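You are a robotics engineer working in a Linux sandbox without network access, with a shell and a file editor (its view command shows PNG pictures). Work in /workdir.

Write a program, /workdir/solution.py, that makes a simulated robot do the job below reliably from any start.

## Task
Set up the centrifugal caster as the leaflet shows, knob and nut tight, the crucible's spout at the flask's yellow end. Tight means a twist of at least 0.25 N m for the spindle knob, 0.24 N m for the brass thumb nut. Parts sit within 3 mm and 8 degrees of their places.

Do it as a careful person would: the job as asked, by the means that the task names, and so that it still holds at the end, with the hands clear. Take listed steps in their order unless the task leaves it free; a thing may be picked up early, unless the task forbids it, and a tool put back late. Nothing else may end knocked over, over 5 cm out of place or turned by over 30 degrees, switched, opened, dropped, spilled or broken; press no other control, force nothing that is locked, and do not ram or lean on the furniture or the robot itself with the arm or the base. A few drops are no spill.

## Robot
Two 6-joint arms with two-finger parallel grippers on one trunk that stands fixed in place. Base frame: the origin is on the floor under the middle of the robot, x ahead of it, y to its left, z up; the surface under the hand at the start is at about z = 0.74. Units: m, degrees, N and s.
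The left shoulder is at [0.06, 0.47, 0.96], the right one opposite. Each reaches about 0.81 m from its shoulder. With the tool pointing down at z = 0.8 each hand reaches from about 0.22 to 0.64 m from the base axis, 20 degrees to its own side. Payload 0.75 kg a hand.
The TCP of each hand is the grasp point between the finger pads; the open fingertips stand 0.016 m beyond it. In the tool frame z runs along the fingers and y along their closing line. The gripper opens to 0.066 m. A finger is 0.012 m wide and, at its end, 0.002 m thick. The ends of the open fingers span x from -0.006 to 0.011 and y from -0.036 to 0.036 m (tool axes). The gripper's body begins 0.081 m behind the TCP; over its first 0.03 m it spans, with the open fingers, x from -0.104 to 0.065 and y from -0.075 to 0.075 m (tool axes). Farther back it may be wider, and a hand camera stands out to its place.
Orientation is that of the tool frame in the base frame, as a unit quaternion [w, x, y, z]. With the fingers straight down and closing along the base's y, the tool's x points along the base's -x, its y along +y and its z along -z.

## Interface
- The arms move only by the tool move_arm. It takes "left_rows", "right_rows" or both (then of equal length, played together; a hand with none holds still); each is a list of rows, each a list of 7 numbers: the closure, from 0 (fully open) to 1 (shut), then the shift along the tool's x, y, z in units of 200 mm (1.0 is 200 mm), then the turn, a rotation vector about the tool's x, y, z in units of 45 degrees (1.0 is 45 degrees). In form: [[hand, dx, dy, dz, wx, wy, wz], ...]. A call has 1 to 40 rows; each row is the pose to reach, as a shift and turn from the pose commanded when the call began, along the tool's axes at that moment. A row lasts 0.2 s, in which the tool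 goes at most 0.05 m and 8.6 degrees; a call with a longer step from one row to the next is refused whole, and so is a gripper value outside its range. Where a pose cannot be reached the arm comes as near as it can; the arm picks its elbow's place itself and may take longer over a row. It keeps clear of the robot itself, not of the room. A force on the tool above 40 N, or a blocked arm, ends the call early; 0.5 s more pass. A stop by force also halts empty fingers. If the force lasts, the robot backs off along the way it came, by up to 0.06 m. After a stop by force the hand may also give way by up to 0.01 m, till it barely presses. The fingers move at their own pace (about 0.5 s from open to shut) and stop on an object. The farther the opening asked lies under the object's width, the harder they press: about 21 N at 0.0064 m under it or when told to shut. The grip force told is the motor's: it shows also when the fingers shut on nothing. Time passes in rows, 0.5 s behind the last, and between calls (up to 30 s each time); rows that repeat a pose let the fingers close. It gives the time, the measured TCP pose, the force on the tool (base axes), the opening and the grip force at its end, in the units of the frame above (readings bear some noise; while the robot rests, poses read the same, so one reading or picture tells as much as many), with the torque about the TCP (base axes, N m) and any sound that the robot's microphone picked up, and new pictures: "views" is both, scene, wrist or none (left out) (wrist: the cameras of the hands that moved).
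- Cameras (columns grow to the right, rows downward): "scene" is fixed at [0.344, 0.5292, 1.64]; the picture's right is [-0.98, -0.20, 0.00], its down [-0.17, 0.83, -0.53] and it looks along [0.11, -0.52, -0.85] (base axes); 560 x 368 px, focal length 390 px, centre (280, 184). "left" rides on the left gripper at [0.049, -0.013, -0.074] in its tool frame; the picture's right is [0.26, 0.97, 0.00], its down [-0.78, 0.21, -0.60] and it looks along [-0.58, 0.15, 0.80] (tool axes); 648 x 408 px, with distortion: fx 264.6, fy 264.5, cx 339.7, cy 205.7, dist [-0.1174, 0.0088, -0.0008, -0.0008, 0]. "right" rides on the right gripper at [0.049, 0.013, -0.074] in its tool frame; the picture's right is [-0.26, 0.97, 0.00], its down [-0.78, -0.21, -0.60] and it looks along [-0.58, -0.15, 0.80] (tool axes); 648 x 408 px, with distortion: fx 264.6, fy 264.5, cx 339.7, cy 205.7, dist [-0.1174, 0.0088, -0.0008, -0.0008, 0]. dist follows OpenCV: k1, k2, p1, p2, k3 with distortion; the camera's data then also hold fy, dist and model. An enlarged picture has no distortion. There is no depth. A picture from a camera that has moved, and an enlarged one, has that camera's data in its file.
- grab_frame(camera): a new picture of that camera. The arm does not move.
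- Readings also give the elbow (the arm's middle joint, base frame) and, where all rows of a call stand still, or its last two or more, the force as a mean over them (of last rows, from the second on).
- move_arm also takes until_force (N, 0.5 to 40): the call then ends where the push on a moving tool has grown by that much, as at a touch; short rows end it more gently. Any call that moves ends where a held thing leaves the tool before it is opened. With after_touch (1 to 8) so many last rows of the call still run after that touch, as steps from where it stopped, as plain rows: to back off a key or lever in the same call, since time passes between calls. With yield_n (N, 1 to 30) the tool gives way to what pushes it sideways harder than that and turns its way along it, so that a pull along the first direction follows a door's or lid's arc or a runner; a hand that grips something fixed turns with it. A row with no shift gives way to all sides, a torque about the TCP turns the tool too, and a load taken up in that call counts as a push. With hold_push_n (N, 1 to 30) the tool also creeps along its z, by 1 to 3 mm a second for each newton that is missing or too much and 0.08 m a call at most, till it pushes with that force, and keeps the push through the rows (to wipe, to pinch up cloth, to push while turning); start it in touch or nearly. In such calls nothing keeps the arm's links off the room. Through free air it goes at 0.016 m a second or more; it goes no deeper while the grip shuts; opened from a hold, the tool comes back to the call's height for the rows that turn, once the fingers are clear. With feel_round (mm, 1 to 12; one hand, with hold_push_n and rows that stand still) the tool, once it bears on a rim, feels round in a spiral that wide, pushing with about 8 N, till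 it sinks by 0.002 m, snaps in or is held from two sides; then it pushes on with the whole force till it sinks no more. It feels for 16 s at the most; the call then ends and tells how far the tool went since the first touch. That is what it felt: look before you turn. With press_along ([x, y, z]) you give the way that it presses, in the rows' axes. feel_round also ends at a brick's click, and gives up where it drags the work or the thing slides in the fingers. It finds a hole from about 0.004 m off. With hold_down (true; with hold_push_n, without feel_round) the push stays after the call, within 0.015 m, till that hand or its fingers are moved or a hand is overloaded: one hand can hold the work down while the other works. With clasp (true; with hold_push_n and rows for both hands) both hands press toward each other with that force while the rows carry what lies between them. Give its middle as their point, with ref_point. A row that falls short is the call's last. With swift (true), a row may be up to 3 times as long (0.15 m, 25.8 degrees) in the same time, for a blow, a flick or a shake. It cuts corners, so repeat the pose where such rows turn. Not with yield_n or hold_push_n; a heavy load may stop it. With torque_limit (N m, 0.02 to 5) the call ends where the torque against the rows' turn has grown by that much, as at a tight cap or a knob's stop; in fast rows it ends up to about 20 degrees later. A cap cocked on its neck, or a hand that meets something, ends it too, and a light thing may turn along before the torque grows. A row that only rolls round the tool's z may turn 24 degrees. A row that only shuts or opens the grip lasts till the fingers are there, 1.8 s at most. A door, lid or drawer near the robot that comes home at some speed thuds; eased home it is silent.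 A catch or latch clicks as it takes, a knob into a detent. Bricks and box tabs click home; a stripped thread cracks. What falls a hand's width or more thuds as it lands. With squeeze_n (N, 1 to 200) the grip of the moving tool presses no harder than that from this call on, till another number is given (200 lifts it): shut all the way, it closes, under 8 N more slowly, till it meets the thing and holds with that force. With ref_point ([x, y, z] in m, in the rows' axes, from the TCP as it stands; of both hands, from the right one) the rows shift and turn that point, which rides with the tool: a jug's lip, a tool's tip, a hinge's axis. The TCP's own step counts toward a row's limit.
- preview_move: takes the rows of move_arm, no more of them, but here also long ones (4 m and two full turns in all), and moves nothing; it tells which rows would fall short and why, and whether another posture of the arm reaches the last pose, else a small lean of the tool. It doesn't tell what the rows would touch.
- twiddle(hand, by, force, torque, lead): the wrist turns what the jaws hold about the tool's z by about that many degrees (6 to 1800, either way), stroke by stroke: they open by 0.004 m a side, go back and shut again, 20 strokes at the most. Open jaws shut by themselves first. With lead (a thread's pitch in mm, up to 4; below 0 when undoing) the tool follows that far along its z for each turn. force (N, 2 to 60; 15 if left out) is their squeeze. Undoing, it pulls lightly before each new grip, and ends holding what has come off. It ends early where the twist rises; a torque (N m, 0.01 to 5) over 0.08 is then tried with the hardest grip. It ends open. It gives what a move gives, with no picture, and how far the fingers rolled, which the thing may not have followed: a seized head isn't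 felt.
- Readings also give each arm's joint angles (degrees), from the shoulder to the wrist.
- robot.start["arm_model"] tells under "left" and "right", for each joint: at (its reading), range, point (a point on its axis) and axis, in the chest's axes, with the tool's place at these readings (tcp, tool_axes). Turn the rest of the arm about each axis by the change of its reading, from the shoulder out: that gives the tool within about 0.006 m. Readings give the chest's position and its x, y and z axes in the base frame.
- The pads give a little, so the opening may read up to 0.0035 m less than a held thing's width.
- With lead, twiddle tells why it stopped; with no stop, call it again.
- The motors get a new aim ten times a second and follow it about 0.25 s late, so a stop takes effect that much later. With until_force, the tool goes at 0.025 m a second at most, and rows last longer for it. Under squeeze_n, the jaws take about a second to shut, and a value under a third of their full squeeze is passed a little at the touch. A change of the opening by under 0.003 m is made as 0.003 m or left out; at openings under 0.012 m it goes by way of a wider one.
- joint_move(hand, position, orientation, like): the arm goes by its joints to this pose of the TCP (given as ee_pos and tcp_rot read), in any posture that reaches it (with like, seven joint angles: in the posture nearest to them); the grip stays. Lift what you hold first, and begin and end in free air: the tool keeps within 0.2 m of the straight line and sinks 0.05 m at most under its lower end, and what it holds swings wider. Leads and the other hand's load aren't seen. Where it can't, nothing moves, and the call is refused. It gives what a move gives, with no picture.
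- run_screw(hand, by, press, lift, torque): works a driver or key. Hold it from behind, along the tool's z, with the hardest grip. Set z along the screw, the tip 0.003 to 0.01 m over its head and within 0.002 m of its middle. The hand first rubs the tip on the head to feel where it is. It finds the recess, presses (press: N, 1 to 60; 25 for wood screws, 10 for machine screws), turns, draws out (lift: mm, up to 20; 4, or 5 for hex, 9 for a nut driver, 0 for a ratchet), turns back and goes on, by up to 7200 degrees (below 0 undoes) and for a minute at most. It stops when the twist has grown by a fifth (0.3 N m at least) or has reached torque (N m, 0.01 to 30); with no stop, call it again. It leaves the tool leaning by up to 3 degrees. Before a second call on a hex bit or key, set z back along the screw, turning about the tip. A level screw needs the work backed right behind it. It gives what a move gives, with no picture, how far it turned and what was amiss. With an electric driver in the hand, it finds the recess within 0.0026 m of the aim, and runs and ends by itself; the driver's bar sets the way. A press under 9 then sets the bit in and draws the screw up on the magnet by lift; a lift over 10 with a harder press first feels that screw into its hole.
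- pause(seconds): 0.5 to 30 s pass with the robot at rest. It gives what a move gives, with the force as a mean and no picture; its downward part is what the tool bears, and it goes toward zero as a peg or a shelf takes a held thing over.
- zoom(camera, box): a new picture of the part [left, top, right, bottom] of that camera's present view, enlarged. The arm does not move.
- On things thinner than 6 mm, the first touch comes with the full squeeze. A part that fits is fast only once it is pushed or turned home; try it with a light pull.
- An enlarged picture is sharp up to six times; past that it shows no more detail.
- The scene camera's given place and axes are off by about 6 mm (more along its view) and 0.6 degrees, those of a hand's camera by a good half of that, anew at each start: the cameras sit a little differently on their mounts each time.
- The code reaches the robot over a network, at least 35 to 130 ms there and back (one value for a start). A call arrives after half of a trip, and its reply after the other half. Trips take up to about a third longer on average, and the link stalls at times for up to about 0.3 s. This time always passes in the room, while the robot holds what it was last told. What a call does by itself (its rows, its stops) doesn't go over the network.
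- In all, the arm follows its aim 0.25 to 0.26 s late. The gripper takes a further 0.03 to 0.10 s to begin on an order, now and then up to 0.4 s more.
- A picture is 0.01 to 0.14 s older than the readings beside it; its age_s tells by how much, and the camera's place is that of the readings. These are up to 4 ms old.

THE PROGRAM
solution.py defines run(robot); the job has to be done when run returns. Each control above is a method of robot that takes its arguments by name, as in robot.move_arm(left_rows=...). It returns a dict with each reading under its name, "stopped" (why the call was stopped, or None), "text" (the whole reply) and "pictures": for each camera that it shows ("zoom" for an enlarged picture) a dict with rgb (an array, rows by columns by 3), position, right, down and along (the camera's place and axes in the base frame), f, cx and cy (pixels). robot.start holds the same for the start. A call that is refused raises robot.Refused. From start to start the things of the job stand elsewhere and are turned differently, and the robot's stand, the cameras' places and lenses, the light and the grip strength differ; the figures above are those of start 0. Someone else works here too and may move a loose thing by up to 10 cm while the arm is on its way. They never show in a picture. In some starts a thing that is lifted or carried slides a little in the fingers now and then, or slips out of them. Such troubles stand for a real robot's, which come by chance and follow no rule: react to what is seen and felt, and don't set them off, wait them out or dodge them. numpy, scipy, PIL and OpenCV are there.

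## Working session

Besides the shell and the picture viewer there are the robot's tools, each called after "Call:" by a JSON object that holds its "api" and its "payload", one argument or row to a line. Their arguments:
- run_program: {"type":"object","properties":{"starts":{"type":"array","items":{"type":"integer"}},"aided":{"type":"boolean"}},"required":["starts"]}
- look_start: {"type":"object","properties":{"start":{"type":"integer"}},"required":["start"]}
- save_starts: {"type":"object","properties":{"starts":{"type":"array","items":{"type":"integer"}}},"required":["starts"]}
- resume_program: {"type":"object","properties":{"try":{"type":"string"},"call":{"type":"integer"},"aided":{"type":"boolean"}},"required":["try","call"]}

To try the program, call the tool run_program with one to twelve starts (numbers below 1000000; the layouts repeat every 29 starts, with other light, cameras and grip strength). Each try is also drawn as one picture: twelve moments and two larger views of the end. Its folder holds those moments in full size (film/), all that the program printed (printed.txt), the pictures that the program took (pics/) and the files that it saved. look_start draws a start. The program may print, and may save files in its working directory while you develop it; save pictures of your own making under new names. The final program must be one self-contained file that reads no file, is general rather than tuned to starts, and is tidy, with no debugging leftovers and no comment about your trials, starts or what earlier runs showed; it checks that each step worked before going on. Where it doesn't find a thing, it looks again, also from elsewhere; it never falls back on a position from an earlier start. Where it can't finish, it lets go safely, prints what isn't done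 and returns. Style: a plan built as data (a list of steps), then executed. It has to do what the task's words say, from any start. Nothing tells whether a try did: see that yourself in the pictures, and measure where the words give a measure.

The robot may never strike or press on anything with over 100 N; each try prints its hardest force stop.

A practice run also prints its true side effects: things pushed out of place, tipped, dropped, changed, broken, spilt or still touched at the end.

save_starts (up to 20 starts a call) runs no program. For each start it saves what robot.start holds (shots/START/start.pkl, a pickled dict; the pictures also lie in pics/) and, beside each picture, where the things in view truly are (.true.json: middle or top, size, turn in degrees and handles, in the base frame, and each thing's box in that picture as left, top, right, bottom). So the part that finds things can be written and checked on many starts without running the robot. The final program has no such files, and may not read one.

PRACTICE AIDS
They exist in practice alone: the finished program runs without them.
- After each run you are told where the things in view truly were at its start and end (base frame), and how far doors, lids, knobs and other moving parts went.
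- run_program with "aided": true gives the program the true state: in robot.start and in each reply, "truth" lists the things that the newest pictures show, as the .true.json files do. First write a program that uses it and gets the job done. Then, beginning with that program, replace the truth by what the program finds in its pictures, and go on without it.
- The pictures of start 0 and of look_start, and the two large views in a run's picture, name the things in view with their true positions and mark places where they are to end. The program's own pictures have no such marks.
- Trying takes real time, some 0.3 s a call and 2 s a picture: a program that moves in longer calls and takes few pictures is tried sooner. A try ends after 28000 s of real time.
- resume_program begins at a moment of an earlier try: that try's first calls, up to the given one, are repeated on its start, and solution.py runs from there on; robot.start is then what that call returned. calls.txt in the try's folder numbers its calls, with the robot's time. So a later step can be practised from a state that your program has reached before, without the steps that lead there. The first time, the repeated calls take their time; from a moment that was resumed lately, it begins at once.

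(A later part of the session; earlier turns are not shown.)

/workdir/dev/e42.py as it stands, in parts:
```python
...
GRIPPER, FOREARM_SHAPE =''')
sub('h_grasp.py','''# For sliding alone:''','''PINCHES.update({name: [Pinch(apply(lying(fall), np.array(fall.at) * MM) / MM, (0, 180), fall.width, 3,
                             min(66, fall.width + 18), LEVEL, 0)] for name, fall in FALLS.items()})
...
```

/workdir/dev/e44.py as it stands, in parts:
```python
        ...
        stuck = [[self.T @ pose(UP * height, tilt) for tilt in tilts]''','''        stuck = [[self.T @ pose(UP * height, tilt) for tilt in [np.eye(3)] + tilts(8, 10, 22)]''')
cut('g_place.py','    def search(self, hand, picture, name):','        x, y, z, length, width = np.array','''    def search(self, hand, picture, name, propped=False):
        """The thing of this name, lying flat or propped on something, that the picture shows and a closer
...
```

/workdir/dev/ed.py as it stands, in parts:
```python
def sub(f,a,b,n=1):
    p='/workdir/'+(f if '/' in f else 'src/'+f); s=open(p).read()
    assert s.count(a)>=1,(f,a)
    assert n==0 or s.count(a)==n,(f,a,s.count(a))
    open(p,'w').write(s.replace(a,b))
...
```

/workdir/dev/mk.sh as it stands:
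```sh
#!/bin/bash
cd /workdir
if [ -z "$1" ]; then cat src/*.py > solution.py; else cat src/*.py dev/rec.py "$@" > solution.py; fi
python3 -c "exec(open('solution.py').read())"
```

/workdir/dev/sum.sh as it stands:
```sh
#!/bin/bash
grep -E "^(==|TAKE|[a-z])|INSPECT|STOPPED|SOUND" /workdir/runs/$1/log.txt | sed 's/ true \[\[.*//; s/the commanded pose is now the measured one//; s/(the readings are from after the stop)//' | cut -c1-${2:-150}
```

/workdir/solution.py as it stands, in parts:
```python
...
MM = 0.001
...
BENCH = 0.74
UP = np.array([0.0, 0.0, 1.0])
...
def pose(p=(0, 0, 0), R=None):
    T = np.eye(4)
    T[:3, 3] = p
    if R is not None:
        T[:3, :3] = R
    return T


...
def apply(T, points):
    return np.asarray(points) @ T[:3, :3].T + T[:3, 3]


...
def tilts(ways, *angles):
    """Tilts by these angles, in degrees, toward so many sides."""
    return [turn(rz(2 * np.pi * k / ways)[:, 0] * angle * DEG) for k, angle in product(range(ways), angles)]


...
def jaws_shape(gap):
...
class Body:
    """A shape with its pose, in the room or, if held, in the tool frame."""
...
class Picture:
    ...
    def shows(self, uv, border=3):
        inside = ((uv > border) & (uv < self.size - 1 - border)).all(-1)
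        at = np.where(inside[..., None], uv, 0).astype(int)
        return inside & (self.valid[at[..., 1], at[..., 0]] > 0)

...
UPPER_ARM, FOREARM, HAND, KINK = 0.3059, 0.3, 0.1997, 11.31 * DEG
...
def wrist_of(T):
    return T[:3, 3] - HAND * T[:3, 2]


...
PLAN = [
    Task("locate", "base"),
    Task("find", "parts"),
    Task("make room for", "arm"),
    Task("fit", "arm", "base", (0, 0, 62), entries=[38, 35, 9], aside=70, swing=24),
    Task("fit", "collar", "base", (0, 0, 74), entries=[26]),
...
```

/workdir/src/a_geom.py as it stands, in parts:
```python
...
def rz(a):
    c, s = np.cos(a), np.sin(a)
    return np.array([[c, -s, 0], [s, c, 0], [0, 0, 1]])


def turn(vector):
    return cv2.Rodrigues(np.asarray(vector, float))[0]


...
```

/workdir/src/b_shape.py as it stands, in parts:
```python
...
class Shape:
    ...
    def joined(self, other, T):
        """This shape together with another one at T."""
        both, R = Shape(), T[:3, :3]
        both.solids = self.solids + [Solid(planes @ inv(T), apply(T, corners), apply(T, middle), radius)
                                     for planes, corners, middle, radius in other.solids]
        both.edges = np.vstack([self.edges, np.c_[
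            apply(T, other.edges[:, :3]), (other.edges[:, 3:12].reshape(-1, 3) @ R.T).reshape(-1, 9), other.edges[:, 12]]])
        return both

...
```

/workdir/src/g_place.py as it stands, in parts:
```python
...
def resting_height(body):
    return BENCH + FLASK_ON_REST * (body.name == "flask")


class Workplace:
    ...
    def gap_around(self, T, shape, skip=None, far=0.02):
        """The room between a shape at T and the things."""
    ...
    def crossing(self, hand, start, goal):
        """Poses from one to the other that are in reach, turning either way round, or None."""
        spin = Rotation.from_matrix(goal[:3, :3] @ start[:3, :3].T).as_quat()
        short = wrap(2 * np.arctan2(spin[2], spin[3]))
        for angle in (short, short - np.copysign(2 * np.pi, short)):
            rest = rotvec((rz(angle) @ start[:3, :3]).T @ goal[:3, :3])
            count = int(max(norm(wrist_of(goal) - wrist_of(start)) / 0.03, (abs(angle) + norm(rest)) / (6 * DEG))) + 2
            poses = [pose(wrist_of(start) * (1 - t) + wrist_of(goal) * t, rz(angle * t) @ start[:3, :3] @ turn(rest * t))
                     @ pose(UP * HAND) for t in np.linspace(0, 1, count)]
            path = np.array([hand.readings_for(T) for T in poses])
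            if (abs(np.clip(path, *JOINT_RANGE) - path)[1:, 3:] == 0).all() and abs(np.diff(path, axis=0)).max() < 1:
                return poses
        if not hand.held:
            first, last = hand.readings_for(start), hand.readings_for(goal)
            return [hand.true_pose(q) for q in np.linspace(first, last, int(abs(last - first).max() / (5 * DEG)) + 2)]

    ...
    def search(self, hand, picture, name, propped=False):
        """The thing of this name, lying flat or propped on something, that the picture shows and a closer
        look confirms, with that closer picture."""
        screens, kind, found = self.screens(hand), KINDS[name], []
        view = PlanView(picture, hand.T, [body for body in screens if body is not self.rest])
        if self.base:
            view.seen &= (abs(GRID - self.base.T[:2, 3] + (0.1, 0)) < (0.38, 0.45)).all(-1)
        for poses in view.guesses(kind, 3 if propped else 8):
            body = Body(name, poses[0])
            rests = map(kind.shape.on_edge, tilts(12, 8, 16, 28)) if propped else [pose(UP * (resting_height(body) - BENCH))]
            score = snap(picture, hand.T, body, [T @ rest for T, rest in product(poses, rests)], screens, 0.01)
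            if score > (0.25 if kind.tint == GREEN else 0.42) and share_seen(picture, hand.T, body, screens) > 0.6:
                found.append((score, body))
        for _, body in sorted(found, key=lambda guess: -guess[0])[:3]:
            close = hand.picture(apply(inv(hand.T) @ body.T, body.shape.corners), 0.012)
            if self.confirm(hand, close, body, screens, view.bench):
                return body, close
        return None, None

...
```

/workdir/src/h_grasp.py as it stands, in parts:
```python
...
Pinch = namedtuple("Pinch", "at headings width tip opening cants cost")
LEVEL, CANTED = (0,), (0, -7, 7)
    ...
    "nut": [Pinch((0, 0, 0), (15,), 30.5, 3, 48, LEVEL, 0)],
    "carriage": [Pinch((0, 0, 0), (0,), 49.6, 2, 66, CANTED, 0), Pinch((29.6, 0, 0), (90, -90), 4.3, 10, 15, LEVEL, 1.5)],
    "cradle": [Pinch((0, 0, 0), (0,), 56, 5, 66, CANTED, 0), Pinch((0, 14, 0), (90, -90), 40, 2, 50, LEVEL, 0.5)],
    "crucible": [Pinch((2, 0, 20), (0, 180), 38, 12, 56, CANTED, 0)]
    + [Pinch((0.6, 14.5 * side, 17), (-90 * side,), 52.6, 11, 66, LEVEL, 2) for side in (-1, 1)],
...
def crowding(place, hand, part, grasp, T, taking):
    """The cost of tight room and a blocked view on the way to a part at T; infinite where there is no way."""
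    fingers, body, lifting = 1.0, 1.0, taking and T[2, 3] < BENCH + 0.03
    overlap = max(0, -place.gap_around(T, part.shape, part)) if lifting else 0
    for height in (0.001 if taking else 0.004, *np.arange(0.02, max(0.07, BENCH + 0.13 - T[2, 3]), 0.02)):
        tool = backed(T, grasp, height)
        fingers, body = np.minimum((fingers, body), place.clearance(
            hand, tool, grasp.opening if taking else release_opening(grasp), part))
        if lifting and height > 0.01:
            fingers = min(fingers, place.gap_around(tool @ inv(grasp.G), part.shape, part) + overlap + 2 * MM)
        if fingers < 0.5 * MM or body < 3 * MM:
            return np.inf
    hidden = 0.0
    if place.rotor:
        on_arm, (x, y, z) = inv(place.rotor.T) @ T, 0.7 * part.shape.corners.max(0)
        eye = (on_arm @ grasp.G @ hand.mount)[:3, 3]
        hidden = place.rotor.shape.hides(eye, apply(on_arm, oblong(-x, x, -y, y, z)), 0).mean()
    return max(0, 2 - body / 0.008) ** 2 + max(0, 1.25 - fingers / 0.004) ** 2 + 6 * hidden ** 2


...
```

```bash
cd /workdir; cat src/d_fit.py src/f_find.py; cat dev/ed.py; cat dev/full.py
```

```text
# ------------------------------------------------------------------ fitting shapes to pictures

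class Body:
    """A shape with its pose, in the room or, if held, in the tool frame."""

    def __init__(self, name, T, held=False, shape=None):
        self.name, self.kind, self.T, self.held = name, KINDS.get(name), T, held
        self.shape = shape or self.kind.shape
        self.support, self.seen, self.spread, self.sliding = 0.0, 0, (None, None), False

    @property
    def load(self):
        return self.kind.mass * (0.35 if self.sliding else 1)

    @property
    def propped(self):
        return tilt_of(self.T) > 3 * DEG

    def extent(self):
        """The points of its skin in the room, and the box around them."""
        if self.spread[0] is not self.T or self.spread[1] is not self.shape:
            skin = apply(self.T, self.shape.skin)
            self.spread = self.T, self.shape, skin, skin.min(0), skin.max(0)
        return self.spread[2:]


class Picture:
    """A picture without distortion; `mount` is its camera's pose on whatever carries it."""

    def __init__(self, data, mount=None):
        self.rgb, self.f, self.centre = data["rgb"], data["f"], np.array([data["cx"], data["cy"]]) - 0.5
        self.valid = np.ones(self.rgb.shape[:2], np.uint8)
        if data.get("dist") is not None:
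            lens = np.array([[self.f, 0, self.centre[0]], [0, data["fy"], self.centre[1]], [0, 0, 1]])
            size = (int(self.rgb.shape[1] * 1.2), int(self.rgb.shape[0] * 1.2))
            self.centre = self.centre * 1.2
            flat = np.array([[self.f, 0, self.centre[0]], [0, self.f, self.centre[1]], [0, 0, 1]])
            maps = cv2.initUndistortRectifyMap(lens, np.array(data["dist"], float), None, flat, size, cv2.CV_32FC1)
            self.rgb = cv2.remap(self.rgb, *maps, cv2.INTER_CUBIC, borderMode=cv2.BORDER_REPLICATE)
            self.valid = cv2.remap(self.valid, *maps, cv2.INTER_NEAREST)
        self.size = np.array(self.rgb.shape[1::-1])
        self.mount = np.eye(4) if mount is None else mount
        self.tone = np.log(self.rgb.astype(np.float32) + 25)
        self.blurs, self.ridges = {}, {}

    def project(self, points):
        return points[..., :2] / np.maximum(points[..., 2:], 0.005) * self.f + self.centre

    def shows(self, uv, border=3):
        inside = ((uv > border) & (uv < self.size - 1 - border)).all(-1)
        at = np.where(inside[..., None], uv, 0).astype(int)
        return inside & (self.valid[at[..., 1], at[..., 0]] > 0)

    def blurred(self, sigma):
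        if sigma not in self.blurs:
            self.blurs[sigma] = cv2.GaussianBlur(self.tone, (0, 0), sigma)
        return self.blurs[sigma]

    def edges_across(self, uv, normal, stride, count):
        """The three clearest edges on a short line through each point: offsets and strengths."""
        image = self.blurred(0.7 * stride)
        line = uv[:, None] + (np.arange(-count - 2, count + 3) * stride)[:, None] * normal[:, None]
        side = normal[:, None, ::-1] * [-1, 1] * (1 + 0.5 * stride)
        profile = sum(cv2.remap(image, (line + k * side).astype(np.float32), None, cv2.INTER_LINEAR,
                                borderMode=cv2.BORDER_REPLICATE) for k in (-1, 0, 1)) / 3
        slope = norm(profile[:, 2:] - profile[:, :-2])
        floor = max(0.012, 3.5 * np.percentile(slope, 30))
        a, b, c = slope[:, :-2], slope[:, 1:-1], slope[:, 2:]
        peaks = np.where((b > a) & (b >= c) & (b > floor), b, 0)
        offsets = (np.arange(-count, count + 1) + 0.5 * (c - a) / np.maximum(2 * b - a - c, 1e-6)) * stride
        best = np.argsort(-peaks, 1)[:, :3]
        peaks = np.take_along_axis(peaks, best, 1)
        return np.where(peaks > 0, np.take_along_axis(offsets, best, 1), 0), peaks ** 2 / (peaks ** 2 + (2.5 * floor) ** 2)

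    def edge_maps(self, shrink):
        """Of the picture made smaller: how much of an edge each pixel is, in eight directions."""
        if shrink not in self.ridges:
            small = cv2.resize(self.tone, None, fx=1 / shrink, fy=1 / shrink, interpolation=cv2.INTER_AREA)
            gx, gy = cv2.Sobel(small, -1, 1, 0, scale=0.25), cv2.Sobel(small, -1, 0, 1, scale=0.25)
            xx, yy, xy = (gx * gx).sum(2), (gy * gy).sum(2), (gx * gy).sum(2)
            self.ridges[shrink] = [
                cv2.GaussianBlur((((xx - yy) * np.cos(a) + 2 * xy * np.sin(a)) / (xx + yy + 0.01))
                                 .astype(np.float32).clip(-0.3), (0, 0), 0.8) for a in np.arange(8) * np.pi / 4]
        return self.ridges[shrink]


def camera_pose(data):
    axes = np.column_stack([data["right"], data["down"], data["along"]])
    return pose(data["position"], Rotation.from_matrix(axes).as_matrix())


def in_camera(picture, carrier, body):
    return inv(picture.mount) @ (body.T if body.held else inv(carrier) @ body.T)


def outline(picture, carrier, body, others=(), most=500):
    """The edge points of a body that the picture shows, with their pixels and normals there."""
    C = in_camera(picture, carrier, body)
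    eye = inv(C)[:3, 3]
    edges = body.shape.facing(eye)
    points = apply(C, edges[:, :3])
    edges = edges[(points[:, 2] > 0.02) & picture.shows(picture.project(points))]
    edges = edges[~body.shape.hides(eye, edges[:, :3], -0.15 * MM)]
    for other in others:
        if other is not body and len(edges):
            back = inv(in_camera(picture, carrier, other))
            edges = edges[~other.shape.hides(back[:3, 3], apply(back @ C, edges[:, :3]), 0.8 * MM)]
    edges = edges[np.linspace(0, len(edges), min(most, len(edges)), endpoint=False).astype(int)]
    uv = picture.project(apply(C, edges[:, :3]))
    along = unit(picture.project(apply(C, edges[:, :3] + 0.1 * MM * edges[:, 3:])) - uv)
    return edges[:, :3], uv, along[:, ::-1] * [-1, 1]


def best_shift(picture, uv, normal, reach, shrink):
    """The shift within `reach` pixels that lays an outline best on the picture's edges, and its score."""
    maps = picture.edge_maps(shrink)
    r = int(np.ceil(reach / shrink))
    rows, columns = maps[0].shape
    score = np.zeros((2 * r + 1, 2 * r + 1), np.float32)
    bins = np.round(np.arctan2(normal[:, 1], normal[:, 0]) * 8 / np.pi).astype(int) % 8
    for (u, v), k in zip(np.round((uv + 0.5) / shrink - 0.5).astype(int).tolist(), bins):
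        u0, u1, v0, v1 = max(u - r, 0), min(u + r + 1, columns), max(v - r, 0), min(v + r + 1, rows)
        score[v0 - v + r:v1 - v + r, u0 - u + r:u1 - u + r] += maps[k][v0:v1, u0:u1]
    v, u = np.unravel_index(score.argmax(), score.shape)
    return np.array([u - r, v - r], float) * shrink, score.max() / max(len(uv), 1)


def fit(pictures, carrier, play, free, screens=(), reach=8.0, start=None):
    """Move bodies, and the carrier of the camera, till their edges lie on those of the pictures.

    `free` maps each body, and `play` the carrier, to how far it may be off along and about its own
    axes. `screens` only hide things. Gives the carrier's pose and the covariance of all the poses.
    """
    bodies = list(free)
    expected = [carrier] + [body.T for body in bodies]
    carrier = carrier if start is None else start
    stiffness = 1 / np.maximum(np.concatenate([play] + list(free.values())), 1e-6) ** 2
    stages = [reach / 2.5 ** k for k in range(4) if reach / 2.5 ** k > 4.5] + [4.0]
    for span in stages:
        stride = max(1, round(span / 7))
        found = []
        for picture in pictures:
            for k, body in enumerate(bodies):
                points, uv, normal = outline(picture, carrier, body, bodies + list(screens))
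                if len(points):
                    offsets, strength = picture.edges_across(uv, normal, stride, int(np.ceil(span / stride)))
                    found.append((picture, k, points, normal, (uv * normal).sum(1)[:, None] + offsets, strength))
        for width in np.geomspace(0.6 * span, max(0.7, 0.15 * span), 7):
            poses = [carrier] + [body.T for body in bodies]
            matrix = np.diag(stiffness)
            vector = stiffness * np.concatenate([between(T, E) for T, E in zip(poses, expected)])
            tally = np.zeros((len(bodies), 2))
            for picture, k, points, normal, targets, strength in found:
                C = in_camera(picture, carrier, bodies[k])
                X = apply(C, points)
                miss = targets - (picture.project(X) * normal).sum(1)[:, None]
                share = strength * np.exp(-0.5 * (miss / width) ** 2)
                share *= strength / (share.sum(1, keepdims=True) + 0.15) / (1.5 * width) ** 2
                slope = np.c_[normal, -(normal * X[:, :2]).sum(1) / X[:, 2]] * picture.f / X[:, 2:]
                own, tool = slope @ C[:3, :3], slope @ picture.mount[:3, :3].T * (not bodies[k].held)
                J = np.c_[-tool, np.cross(tool, apply(picture.mount, X)), own, np.cross(points, own)]
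                at = np.r_[0:6, 6 * k + 6:6 * k + 12]
                matrix[np.ix_(at, at)] += J.T @ (J * share.sum(1)[:, None])
                vector[at] += J.T @ (share * miss).sum(1)
                tally[k] += ((abs(miss) < 1.5) & (strength > 0)).any(1).sum(), len(points)
            change = np.linalg.solve(matrix, vector).reshape(-1, 6)
            carrier = carrier @ step(change[0])
            for body, x in zip(bodies, change[1:]):
                body.T = body.T @ step(x)
    for body, (hits, count) in zip(bodies, tally):
        body.support, body.seen = hits / max(count, 1), int(count)
    return carrier, np.linalg.inv(matrix)


def slack(shift=0.0, lift=0.0, tilt=0.0, spin=0.0):
    """How far a pose may be off: mm across and along its z, degrees across and about its z."""
    return np.array([shift * MM, shift * MM, lift * MM, tilt * DEG, tilt * DEG, spin * DEG])


# ------------------------------------------------------------------ finding things on the bench

CELL = 2.5 * MM
GRID = np.stack(np.meshgrid(np.arange(0.1, 0.85, CELL), np.arange(-0.65, 0.65, CELL), indexing="ij"), -1)
TINT = np.array([[1 / 3, 1 / 3, 1 / 3], [1, -1, 0], [0, 1, -1]], np.float32)


def flattened(T, z=BENCH):
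    return pose((T[0, 3], T[1, 3], z), rz(yaw_of(T)))


def covered(picture, carrier, bodies):
    """The pixels that these bodies take up, and a little more."""
    mask = np.zeros(picture.rgb.shape[:2], np.uint8)
    for body in bodies:
        for solid in body.shape.solids:
            corners = apply(in_camera(picture, carrier, body), solid.corners)
            if corners[:, 2].max() > 0.02:
                cv2.fillConvexPoly(mask, cv2.convexHull(picture.project(corners).astype(np.int32)), 1)
    return cv2.dilate(mask, np.ones((5, 5), np.uint8)) > 0


def likeness(tints, tint):
    leeway = np.array([0.28, 0.05 + 0.25 * abs(tint[1]), 0.05 + 0.25 * abs(tint[2])], np.float32)
    return np.exp(-0.5 * (((tints - np.float32(tint)) / leeway) ** 2).sum(-1))


class PlanView:
    """A picture laid out on the bench as tints, without what the `known` bodies take up."""

    def __init__(self, picture, carrier, known):
        camera = carrier @ picture.mount
        self.eye = camera[:3, 3]
        points = apply(inv(camera), np.dstack([GRID, np.full(GRID.shape[:2], BENCH)]))
        uv = picture.project(points).astype(np.float32)
        free = cv2.remap(np.uint8(~covered(picture, carrier, known)), uv, None, cv2.INTER_NEAREST) > 0
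        self.seen = free & picture.shows(uv) & (norm(GRID - self.eye[:2]) < 1.5 * (self.eye[2] - BENCH))
        tints = cv2.remap(picture.tone, uv, None, cv2.INTER_LINEAR) @ TINT.T
        plain = self.seen & (norm(tints[..., 1:]) < 0.15) & (tints[..., 0] > 4.4)
        self.bench = np.median(tints[plain], 0) if plain.any() else np.float32([5, 0, 0])
        self.tints = (tints - self.bench) * self.seen[..., None]
        around = cv2.medianBlur(np.uint8((self.tints[..., 0] * 100 + 128).clip(0, 255)), 41) / 100 - 1.28
        self.odd = 1 - np.exp(-((self.tints[..., 0] - around) / 0.1) ** 2 - (norm(self.tints[..., 1:]) / 0.1) ** 2)

    def guesses(self, kind, most=4):
        """For each patch that has the tint and size of this kind, the poses that would explain it."""
        middle, (length, width) = np.array(kind.patch[:3]) * MM, np.array(kind.patch[3:]) * MM
        nearer = 1 - middle[2] / (self.eye[2] - BENCH)
        like = np.float32(likeness(self.tints, kind.tint) * self.odd - 0.25) * self.seen
        count = int(np.ceil((120 if length > 0.2 else 36) / kind.symmetry))
        yaws = np.arange(count) * 2 * np.pi / kind.symmetry / count
        half = int((np.hypot(length, width) / 2 + 0.02) / CELL / nearer)
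        cells = np.stack(np.mgrid[-half:half + 1, -half:half + 1], -1) * CELL * nearer
        scores = []
        for yaw in yaws:
            out = (abs(cells @ rz(yaw)[:2, :2]) - (length / 2, width / 2)).max(-1)
            inner, ring = out <= 0, (out > 3 * MM) & (out < 14 * MM)
            scores.append(cv2.filter2D(like, -1, np.float32(inner / inner.sum() - ring / ring.sum())))
        best = np.max(scores, 0)
        for _ in range(most):
            cell = np.unravel_index(best.argmax(), best.shape)
            if best[cell] < 0.15:
                return
            spot = np.r_[self.eye[:2] + (GRID[cell] - self.eye[:2]) * nearer, BENCH + middle[2]]
            yield [pose(spot, rz(yaw)) @ pose(-middle) for yaw, score in zip(yaws, scores)
                   if score[cell] > 0.75 * best[cell]]
            best[norm(GRID - GRID[cell]) < 0.02 + width / 2] = 0


def snap(picture, carrier, body, poses, screens, reach):
    """Give the body the best of these poses, shifted by up to `reach` onto the picture's edges."""
    best, camera = (-1.0, poses[0]), carrier @ picture.mount
    for T in poses:
        body.T = T
        points, uv, normal = outline(picture, carrier, body, screens, 120)
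        if len(points) > 15:
            scale = picture.f / np.median(apply(in_camera(picture, carrier, body), points)[:, 2])
            shift, score = best_shift(picture, uv, normal, reach * scale, max(1, round(1.4 * MM * scale)))
            axes = picture.mount if body.held else camera
            if score > best[0]:
                best = score, pose(axes[:3, :2] @ shift / scale) @ body.T
    body.T = best[1]
    return best[0]


def settle(picture, carrier, body, groups, screens, reach):
    """Fit a body as it is, then from the best of each group of poses, till it fits well; keep the best."""
    results = []
    for poses in [None] + groups:
        if poses:
            snap(picture, carrier, body, poses, screens, reach)
        for span in (20, 8) if poses else (8, 20, 8):
            fit([picture], carrier, slack(), {body: slack(2, 2, 3, 3 * (body.kind.symmetry < ROUND))}, screens, span)
            results.append((body.support * in_sight(picture, carrier, body, screens), body.T))
            if results[-1][0] > 0.85 and span < 20:
                break
        body.support, body.T = max(results, key=itemgetter(0))
        if body.support > 0.75:
            return


def slide_along(picture, carrier, body, screens, reach):
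    """Shift a long body along itself till its marks lie on the picture's edges."""
    marks = Body(body.name, body.T, shape=body.shape.marks)
    snap(picture, carrier, marks, [body.T @ pose((x, 0, 0)) for x in np.arange(-reach, reach, 3 * MM)], screens, 2 * MM)
    body.T = marks.T


def marks_support(picture, carrier, body, screens):
    """How much of what tells a part's ends apart is in the picture; not a number where that is hidden."""
    marks = Body(body.name, body.T, shape=body.shape.marks)
    fit([picture], carrier, slack(), {marks: slack(0.5, 0.5)}, [other for other in screens if other is not body], 4)
    return marks.support if marks.seen > 12 else np.nan


def share_seen(picture, carrier, body, screens):
    eye = inv(in_camera(picture, carrier, body))[:3, 3]
    facing = body.shape.facing(eye)[:, :3]
    whole = (~body.shape.hides(eye, facing, -0.15 * MM)).sum()
    return len(outline(picture, carrier, body, screens, len(facing))[0]) / max(whole, 1)


def in_sight(picture, carrier, body, screens, share=0.3):
    """Whether enough of a part shows to measure it; of the long arm a stretch will do."""
    if body.name == "arm":
        return len(outline(picture, carrier, body, screens)[0]) > 120
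    return share_seen(picture, carrier, body, screens) > share


def pin_contrast(picture, hand, T):
    """How uneven the picture is on the hub where a base at T would have its drive pin."""
    pin, hub, spindle = (covered(picture, hand.T, [Body("pin", T, shape=add_pin(Shape(), *sizes))])
                         for sizes in ((24, 0, 3.5, 62, 71), (0, 0, 32, 60.7, 62), (0, 0, 7.5, 62, 102)))
    tones = picture.blurred(1.0).mean(2)[pin & hub & ~spindle & ~covered(picture, hand.T, [hand.jaws()])]
    return tones.std() + 0.01 if len(tones) > 0.3 * pin.sum() else np.nan


def leaflet_in(pictures, camera, base):
    """The upright sheet behind the base whose outline the pictures show best: its score and pose."""
    maps = np.max([picture.edge_maps(1) for picture in pictures], 0)
    corners = np.array([(0, -210, 3), (0, 210, 3), (132, 210, 265), (132, -210, 265)]) * MM
    sides = np.linspace(corners, np.roll(corners, -1, 0), 20, axis=1)
    spots = base.T[:3, 3] + np.mgrid[0.07:0.36:0.005, -0.3:0.3:0.005, 0:1].reshape(3, -1).T
    results = []
    for yaw in np.arange(-30, 31, 1.5) * DEG:
        uv = pictures[-1].project(apply(inv(camera), spots[:, None, None] + sides @ rz(yaw).T))
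        du, dv = np.moveaxis(uv[:, :, -1:] - uv[:, :, :1], -1, 0)
        shown = pictures[-1].shows(uv)
        u, v = np.moveaxis((uv + 0.5).astype(int) * shown[..., None], -1, 0)
        scores = (maps[np.round(np.arctan2(du, -dv) * 8 / np.pi).astype(int) % 8, v, u] * shown).mean((1, 2))
        results.append((scores.max(), pose(spots[scores.argmax()], rz(yaw))))
    return max(results, key=itemgetter(0))


def sub(f,a,b,n=1):
    p='/workdir/'+(f if '/' in f else 'src/'+f); s=open(p).read()
    assert s.count(a)>=1,(f,a)
    assert n==0 or s.count(a)==n,(f,a,s.count(a))
    open(p,'w').write(s.replace(a,b))
def cut(f,a,b,new):
    "replace from the start of a up to (not including) b"
    p='/workdir/'+(f if '/' in f else 'src/'+f); s=open(p).read(); assert s.count(a)==1,(f,a,s.count(a)); i=s.index(a); j=s.index(b,i+1) if b else len(s)
    open(p,'w').write(s[:i]+new+s[j:])
@_wrap(Fitter,'inspect')
def _(old,P,h,part,seat,*a):
    old(P,h,part,seat,*a); m=between(seat.T,part.T); print(f'  INSPECT {part.name} miss {f1(m[:3],1e3)}{f1(m[3:],1/DEG)} sup {part.support:.2f} true {R.tr(part.name)}')
@_wrap(Fitter,'swing')
def _(old,P,h,part,g,a,b):
    t=old(P,h,part,g,a,b); print(f'  {R.n} swing {(b-a)/DEG:.0f} M {t} gap {h.gap*1e3:.1f}'); return t
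@_wrap(Fitter,'grab')
def _(old,P,part,m):
    G=m.grasp.G; s=f"TAKE {part.name} {m.hand.side[0]} cost {m.cost:.1f} w{m.grasp.width*1e3:.0f} lean {np.arcsin(-G[2,0])/DEG:.0f} cant {np.arcsin(G[2,1])/DEG:.0f} slant {m.grasp.slant} at {f1(part.T[:3,3],1e3)} to {f1(m.goal[:3,3],1e3)}"
    print(s); return old(P,part,m)
@_wrap(Job,'recover')
def _(old,P):
    keep(P,'RECOVER'); return old(P)
for _n in ('locate','find','make_room_for','fit','square','tighten'):
    @_wrap(Job,_n)
    def _(old,P,task):
        try: return old(P,task)
        except (Trouble,R.Refused) as e:
            print(f'[{R.n}] {task.action} {task.part}: {str(e)[:90]}',file=R.out); R.troubles+=1
            if R.troubles>MAXTROUBLE: raise RuntimeError('too many troubles')
            raise
MAXTROUBLE=14; RESUME=None; LAST=99
def main(R):
    R.troubles=0; t0=time.time()
    if RESUME: P=restore(*RESUME[:2])
    else: P=Job(R); P.k=0
    if RESUME and len(RESUME)>2: P.recover()
    while P.k<min(LAST,len(PLAN)):
        task=PLAN[P.k]
        if not P.carry_out(task): break
        P.k+=1; keep(P,f'DONE {task.action} {task.part}')
    P.withdraw(); print(f'steps {P.k}/{len(PLAN)} calls {R.n} pics {R.npic} t={R.time:.0f} real {time.time()-t0:.0f} cpu {time.process_time():.0f}',file=R.out)
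```

```bash
cd /workdir/dev; cat > /tmp/e.py <<'E'
from ed import *
sub('h_grasp.py','''    overlap = max(0, -place.gap_around(T, part.shape, part)) if lifting else 0
''','''    if lifting and part.propped and \\
            apply(T @ grasp.G, jaws_shape(round(grasp.opening / MM)).corners)[:, 2].min() < BENCH + MM:
        return np.inf
    overlap = max(0, -place.gap_around(T, part.shape, part)) if lifting else 0
''')
sub('g_place.py','''            body = Body(name, poses[0])
            rests = map(kind.shape.on_edge, tilts(12, 8, 16, 28)) if propped else [pose(UP * (resting_height(body) - BENCH))]
''','''            body = Body(name, poses[0])
            rests = map(kind.shape.on_edge, tilts(12, 8, 16, 28)) if propped \\
                else [pose(UP * (resting_height(body) - BENCH))]
''')
E
PYTHONPATH=. python3 /tmp/e.py; cd ..; awk 'length>120 {print FILENAME": "FNR": "length}' src/*.py; dev/mk.sh; python3 -m pyflakes solution.py; wc solution.py; cat dev/rec.py | head -120; cat dev/sum.sh
```

```text
src/b_shape.py: 61: 123
src/d_fit.py: 73: 123
src/g_place.py: 65: 121
src/h_grasp.py: 15: 122
  2295  14856 116502 solution.py

import pickle, sys, time, traceback, glob, os
np.set_printoptions(precision=4,suppress=True,linewidth=170)
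TKIND={'caster arm':'arm','spindle collar':'collar','large counterweight':'large weight','small counterweight':'small weight','crucible carriage':'carriage','crucible':'crucible','flask cradle':'cradle','plaster flask':'flask','spindle knob':'knob','brass thumb nut':'nut'}
class Rec:
    def __init__(s,robot):
        s.robot=robot; s.log=[('start',{},s.strip(robot.start))]; s.start=robot.start; s.Refused=robot.Refused; s.out=sys.stdout; sys.stdout=open('log.txt','w',buffering=1); s.truth={}; s.time=0; s.note(robot.start); s.npic=0; s.call0=0
    def strip(s,r):
        r=dict(r); r['pictures']={c:{k:v for k,v in p.items() if k!='rgb'} for c,p in r.get('pictures',{}).items()}; return r
    def note(s,r):
        s.time=r.get('time',s.time); s.last=r
    def __getattr__(s,n):
        def f(**k):
            r=getattr(s.robot,n)(**k); s.log.append((n,dict(k),s.strip(r))); s.note(r)
            if r.get('pictures'): s.npic+=1
            if 'out of reach' in r['text']: print('   STOPPED (not really) out of reach')
            if n=='joint_move': print(f'  {s.n} JUMP')
            if r.get('stopped'): print('   STOPPED',n,r['stopped'])
            for l in r['text'].split('\n'):
                if 'sound' in l or 'heard' in l: print('   SOUND',l)
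            return r
        return f
    @property
    def n(s): return len(s.log)-1+s.call0
    def tag(s,**k): s.log[-1][2].update(k)
    def save(s): pickle.dump(s.log,open('log.pkl','wb'))
    def tr(s,name): return ' '.join(f"[{t['centre']} y{t['yaw']} t{t['tilt']} z{t['foot_top_z']}]" for t in s.last.get('truth',[]) if TKIND.get(t['name'])==name)
def _ids():
    d={id(v):('g',k) for k,v in globals().items() if isinstance(v,type) and v.__module__==Rec.__module__ or k in ('Grasp','Move','Solid','Task')}
    d[id(R)]=('g','R')
    for k,v in KINDS.items(): d[id(v)]=('k',k); d[id(v.shape)]=('s',k)
    return d
def keep(P,label):
    d=_ids()
    class Pk(pickle.Pickler):
        def persistent_id(s,o): return d.get(id(o))
    Pk(open(f'state_{R.n}.pkl','wb')).dump(P); print(f'== {label}: call {R.n} t={R.time}')
def restore(run,call):
    class Up(pickle.Unpickler):
        def persistent_load(s,p): return globals()[p[1]] if p[0]=='g' else KINDS[p[1]] if p[0]=='k' else KINDS[p[1]].shape
    R.call0=call
    P=Up(open(f'/workdir/runs/{run}/state_{call}.pkl','rb')).load()
    for h in P.hands: h.__dict__.setdefault('offset_sums',0.1*np.eye(6,7))
    return P
def f1(v,s=1): return '('+' '.join(f'{x*s:.1f}' for x in v)+')'
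def dpose(A,B): return f1(B[:3,3]-A[:3,3],1e3)+f1(rotvec(B[:3,:3]@A[:3,:3].T),1/DEG)
def ft(h): return f"F{f1(h.reply[h.side+'_wrist_force'])} M{h.reply[h.side+'_ft_torque']} gap {h.gap*1e3:.1f}/{h.reply[h.side+'_gripper_force']}"
def _wrap(cls,name):
    def deco(g):
        old=getattr(cls,name); setattr(cls,name,lambda *a,**k:g(old,*a,**k))
    return deco
@_wrap(Hand,'follow')
def _(old,h,poses,*a,**k):
    try: return old(h,poses,*a,**k)
    finally: print(f'  {R.n} {h.side[0]} follow {len(poses)} to {f1(poses[-1][:3,3],1e3)} miss {dpose(poses[-1],h.T)} {ft(h)}')
@_wrap(Hand,'rub')
def _(old,h,T,point,r,p):
    a=apply(h.T,point)-apply(T,point); old(h,T,point,r,p); print(f'  {R.n} {h.side[0]} rub {r*1e3:.1f} {f1(a,1e3)}->{f1(apply(h.T,point)-apply(T,point),1e3)} tilt {tilt_of(h.T@h.held.T)/DEG:.1f} {ft(h)}')
@_wrap(Hand,'grip')
def _(old,h,o,*a,**k):
    n=R.n; old(h,o,*a,**k)
    if R.n>n: print(f'  {R.n} {h.side[0]} grip {o*1e3:.0f} {ft(h)}')
@_wrap(Workplace,'measure')
def _(old,P,h,pic,free,*a,**k):
    b=next(iter(free)); rel=inv(h.T)@b.T; T0=h.T; B0=b.T; ok=old(P,h,pic,free,*a,**k)
    R.log[-1][2].setdefault('fits',[]).append((h.T,h.mount,[(x.name,x.T,x.held) for x in list(free)+[h.held]*bool(h.held)],h.gap))
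    print(f'  {R.n} {h.side[0]} pic{R.npic} {b.name} ok={ok} sup {b.support:.2f}/{b.seen} tool moved rel. {dpose(T0,B0@inv(b.T)@h.T)}'); return ok
@_wrap(Workplace,'find_held')
def _(old,P,h,pic):
    b=h.held; T0=b.T
    try: old(P,h,pic)
    finally:
        R.log[-1][2].setdefault('fits',[]).append((h.T,h.mount,[(b.name,b.T,True)],h.gap))
        print(f'  {R.n} {h.side[0]} pic{R.npic} held {b.name} sup {b.support:.2f}/{b.seen} change {dpose(T0,b.T)} at {f1((h.T@b.T)[:3,3],1e3)} tilt {tilt_of(h.T@b.T)/DEG:.1f} true {R.tr(b.name)}')
def run(robot):
    global R
    R=Rec(robot)
    try: main(R)
    except Exception: traceback.print_exc(file=sys.stdout); print(traceback.format_exc().splitlines()[-1],file=R.out)
    finally: R.save()
#!/bin/bash
grep -E "^(==|TAKE|[a-z])|INSPECT|STOPPED|SOUND" /workdir/runs/$1/log.txt | sed 's/ true \[\[.*//; s/the commanded pose is now the measured one//; s/(the readings are from after the stop)//' | cut -c1-${2:-150}
python3.13: No module named pyflakes
```

```bash
cd /workdir/dev; cat > /tmp/e.py <<'E'
from ed import *
sub('b_shape.py','''        both.edges = np.vstack([self.edges, np.c_[
            apply(T, other.edges[:, :3]), (other.edges[:, 3:12].reshape(-1, 3) @ R.T).reshape(-1, 9), other.edges[:, 12]]])
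''','''        directions = (other.edges[:, 3:12].reshape(-1, 3) @ R.T).reshape(-1, 9)
        both.edges = np.vstack([self.edges, np.c_[apply(T, other.edges[:, :3]), directions, other.edges[:, 12]]])
''')
sub('d_fit.py','''        peaks = np.take_along_axis(peaks, best, 1)
        return np.where(peaks > 0, np.take_along_axis(offsets, best, 1), 0), peaks ** 2 / (peaks ** 2 + (2.5 * floor) ** 2)
''','''        peaks, offsets = np.take_along_axis(peaks, best, 1), np.take_along_axis(offsets, best, 1)
        return np.where(peaks > 0, offsets, 0), peaks ** 2 / (peaks ** 2 + (2.5 * floor) ** 2)
''')
sub('g_place.py','''            poses = [pose(wrist_of(start) * (1 - t) + wrist_of(goal) * t, rz(angle * t) @ start[:3, :3] @ turn(rest * t))
                     @ pose(UP * HAND) for t in np.linspace(0, 1, count)]
''','''            poses = [pose(wrist_of(start * (1 - t) + goal * t), rz(angle * t) @ start[:3, :3] @ turn(rest * t))
                     @ pose(UP * HAND) for t in np.linspace(0, 1, count)]
''')
sub('h_grasp.py','''    "carriage": [Pinch((0, 0, 0), (0,), 49.6, 2, 66, CANTED, 0), Pinch((29.6, 0, 0), (90, -90), 4.3, 10, 15, LEVEL, 1.5)],
''','''    "carriage": [Pinch((0, 0, 0), (0,), 49.6, 2, 66, CANTED, 0),
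                 Pinch((29.6, 0, 0), (90, -90), 4.3, 10, 15, LEVEL, 1.5)],
''')
E
PYTHONPATH=. python3 /tmp/e.py; cd ..; awk 'length>120 {print FILENAME": "FNR": "length}' src/*.py; head -12 src/a_geom.py; dev/mk.sh; tail -3 solution.py
```

```text
from collections import Counter, namedtuple
from contextlib import contextmanager, suppress
from functools import cached_property, lru_cache
from heapq import heappop, heappush
from itertools import dropwhile, islice, product
from operator import itemgetter

import cv2
import numpy as np
from scipy.spatial import ConvexHull, KDTree
from scipy.spatial.transform import Rotation

    job.withdraw()
    print("Not done: " + "; ".join(f"{task.action} the {task.part}" for task in left) if left
          else "The caster is set up.")
```

```bash
cd /workdir/dev; cat > /tmp/e.py <<'E'
from ed import *
sub('a_geom.py','''from collections import Counter, namedtuple
''','''"""Sets up the centrifugal caster as its leaflet shows.

The steps are listed in PLAN, near the end. Each thing is found by fitting its shape to the edges in the
hand cameras' pictures, and the same fits set the soft arms' readings right. Each step is checked by a
picture or by the torque, and is tried again where it has gone wrong.
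"""
from collections import Counter, namedtuple
''')
E
PYTHONPATH=. python3 /tmp/e.py; cd ..; dev/mk.sh; rm -rf bak/src_12; cp -r src bak/src_12; cp solution.py bak/solution_12.py
```

```text
(no output)
```

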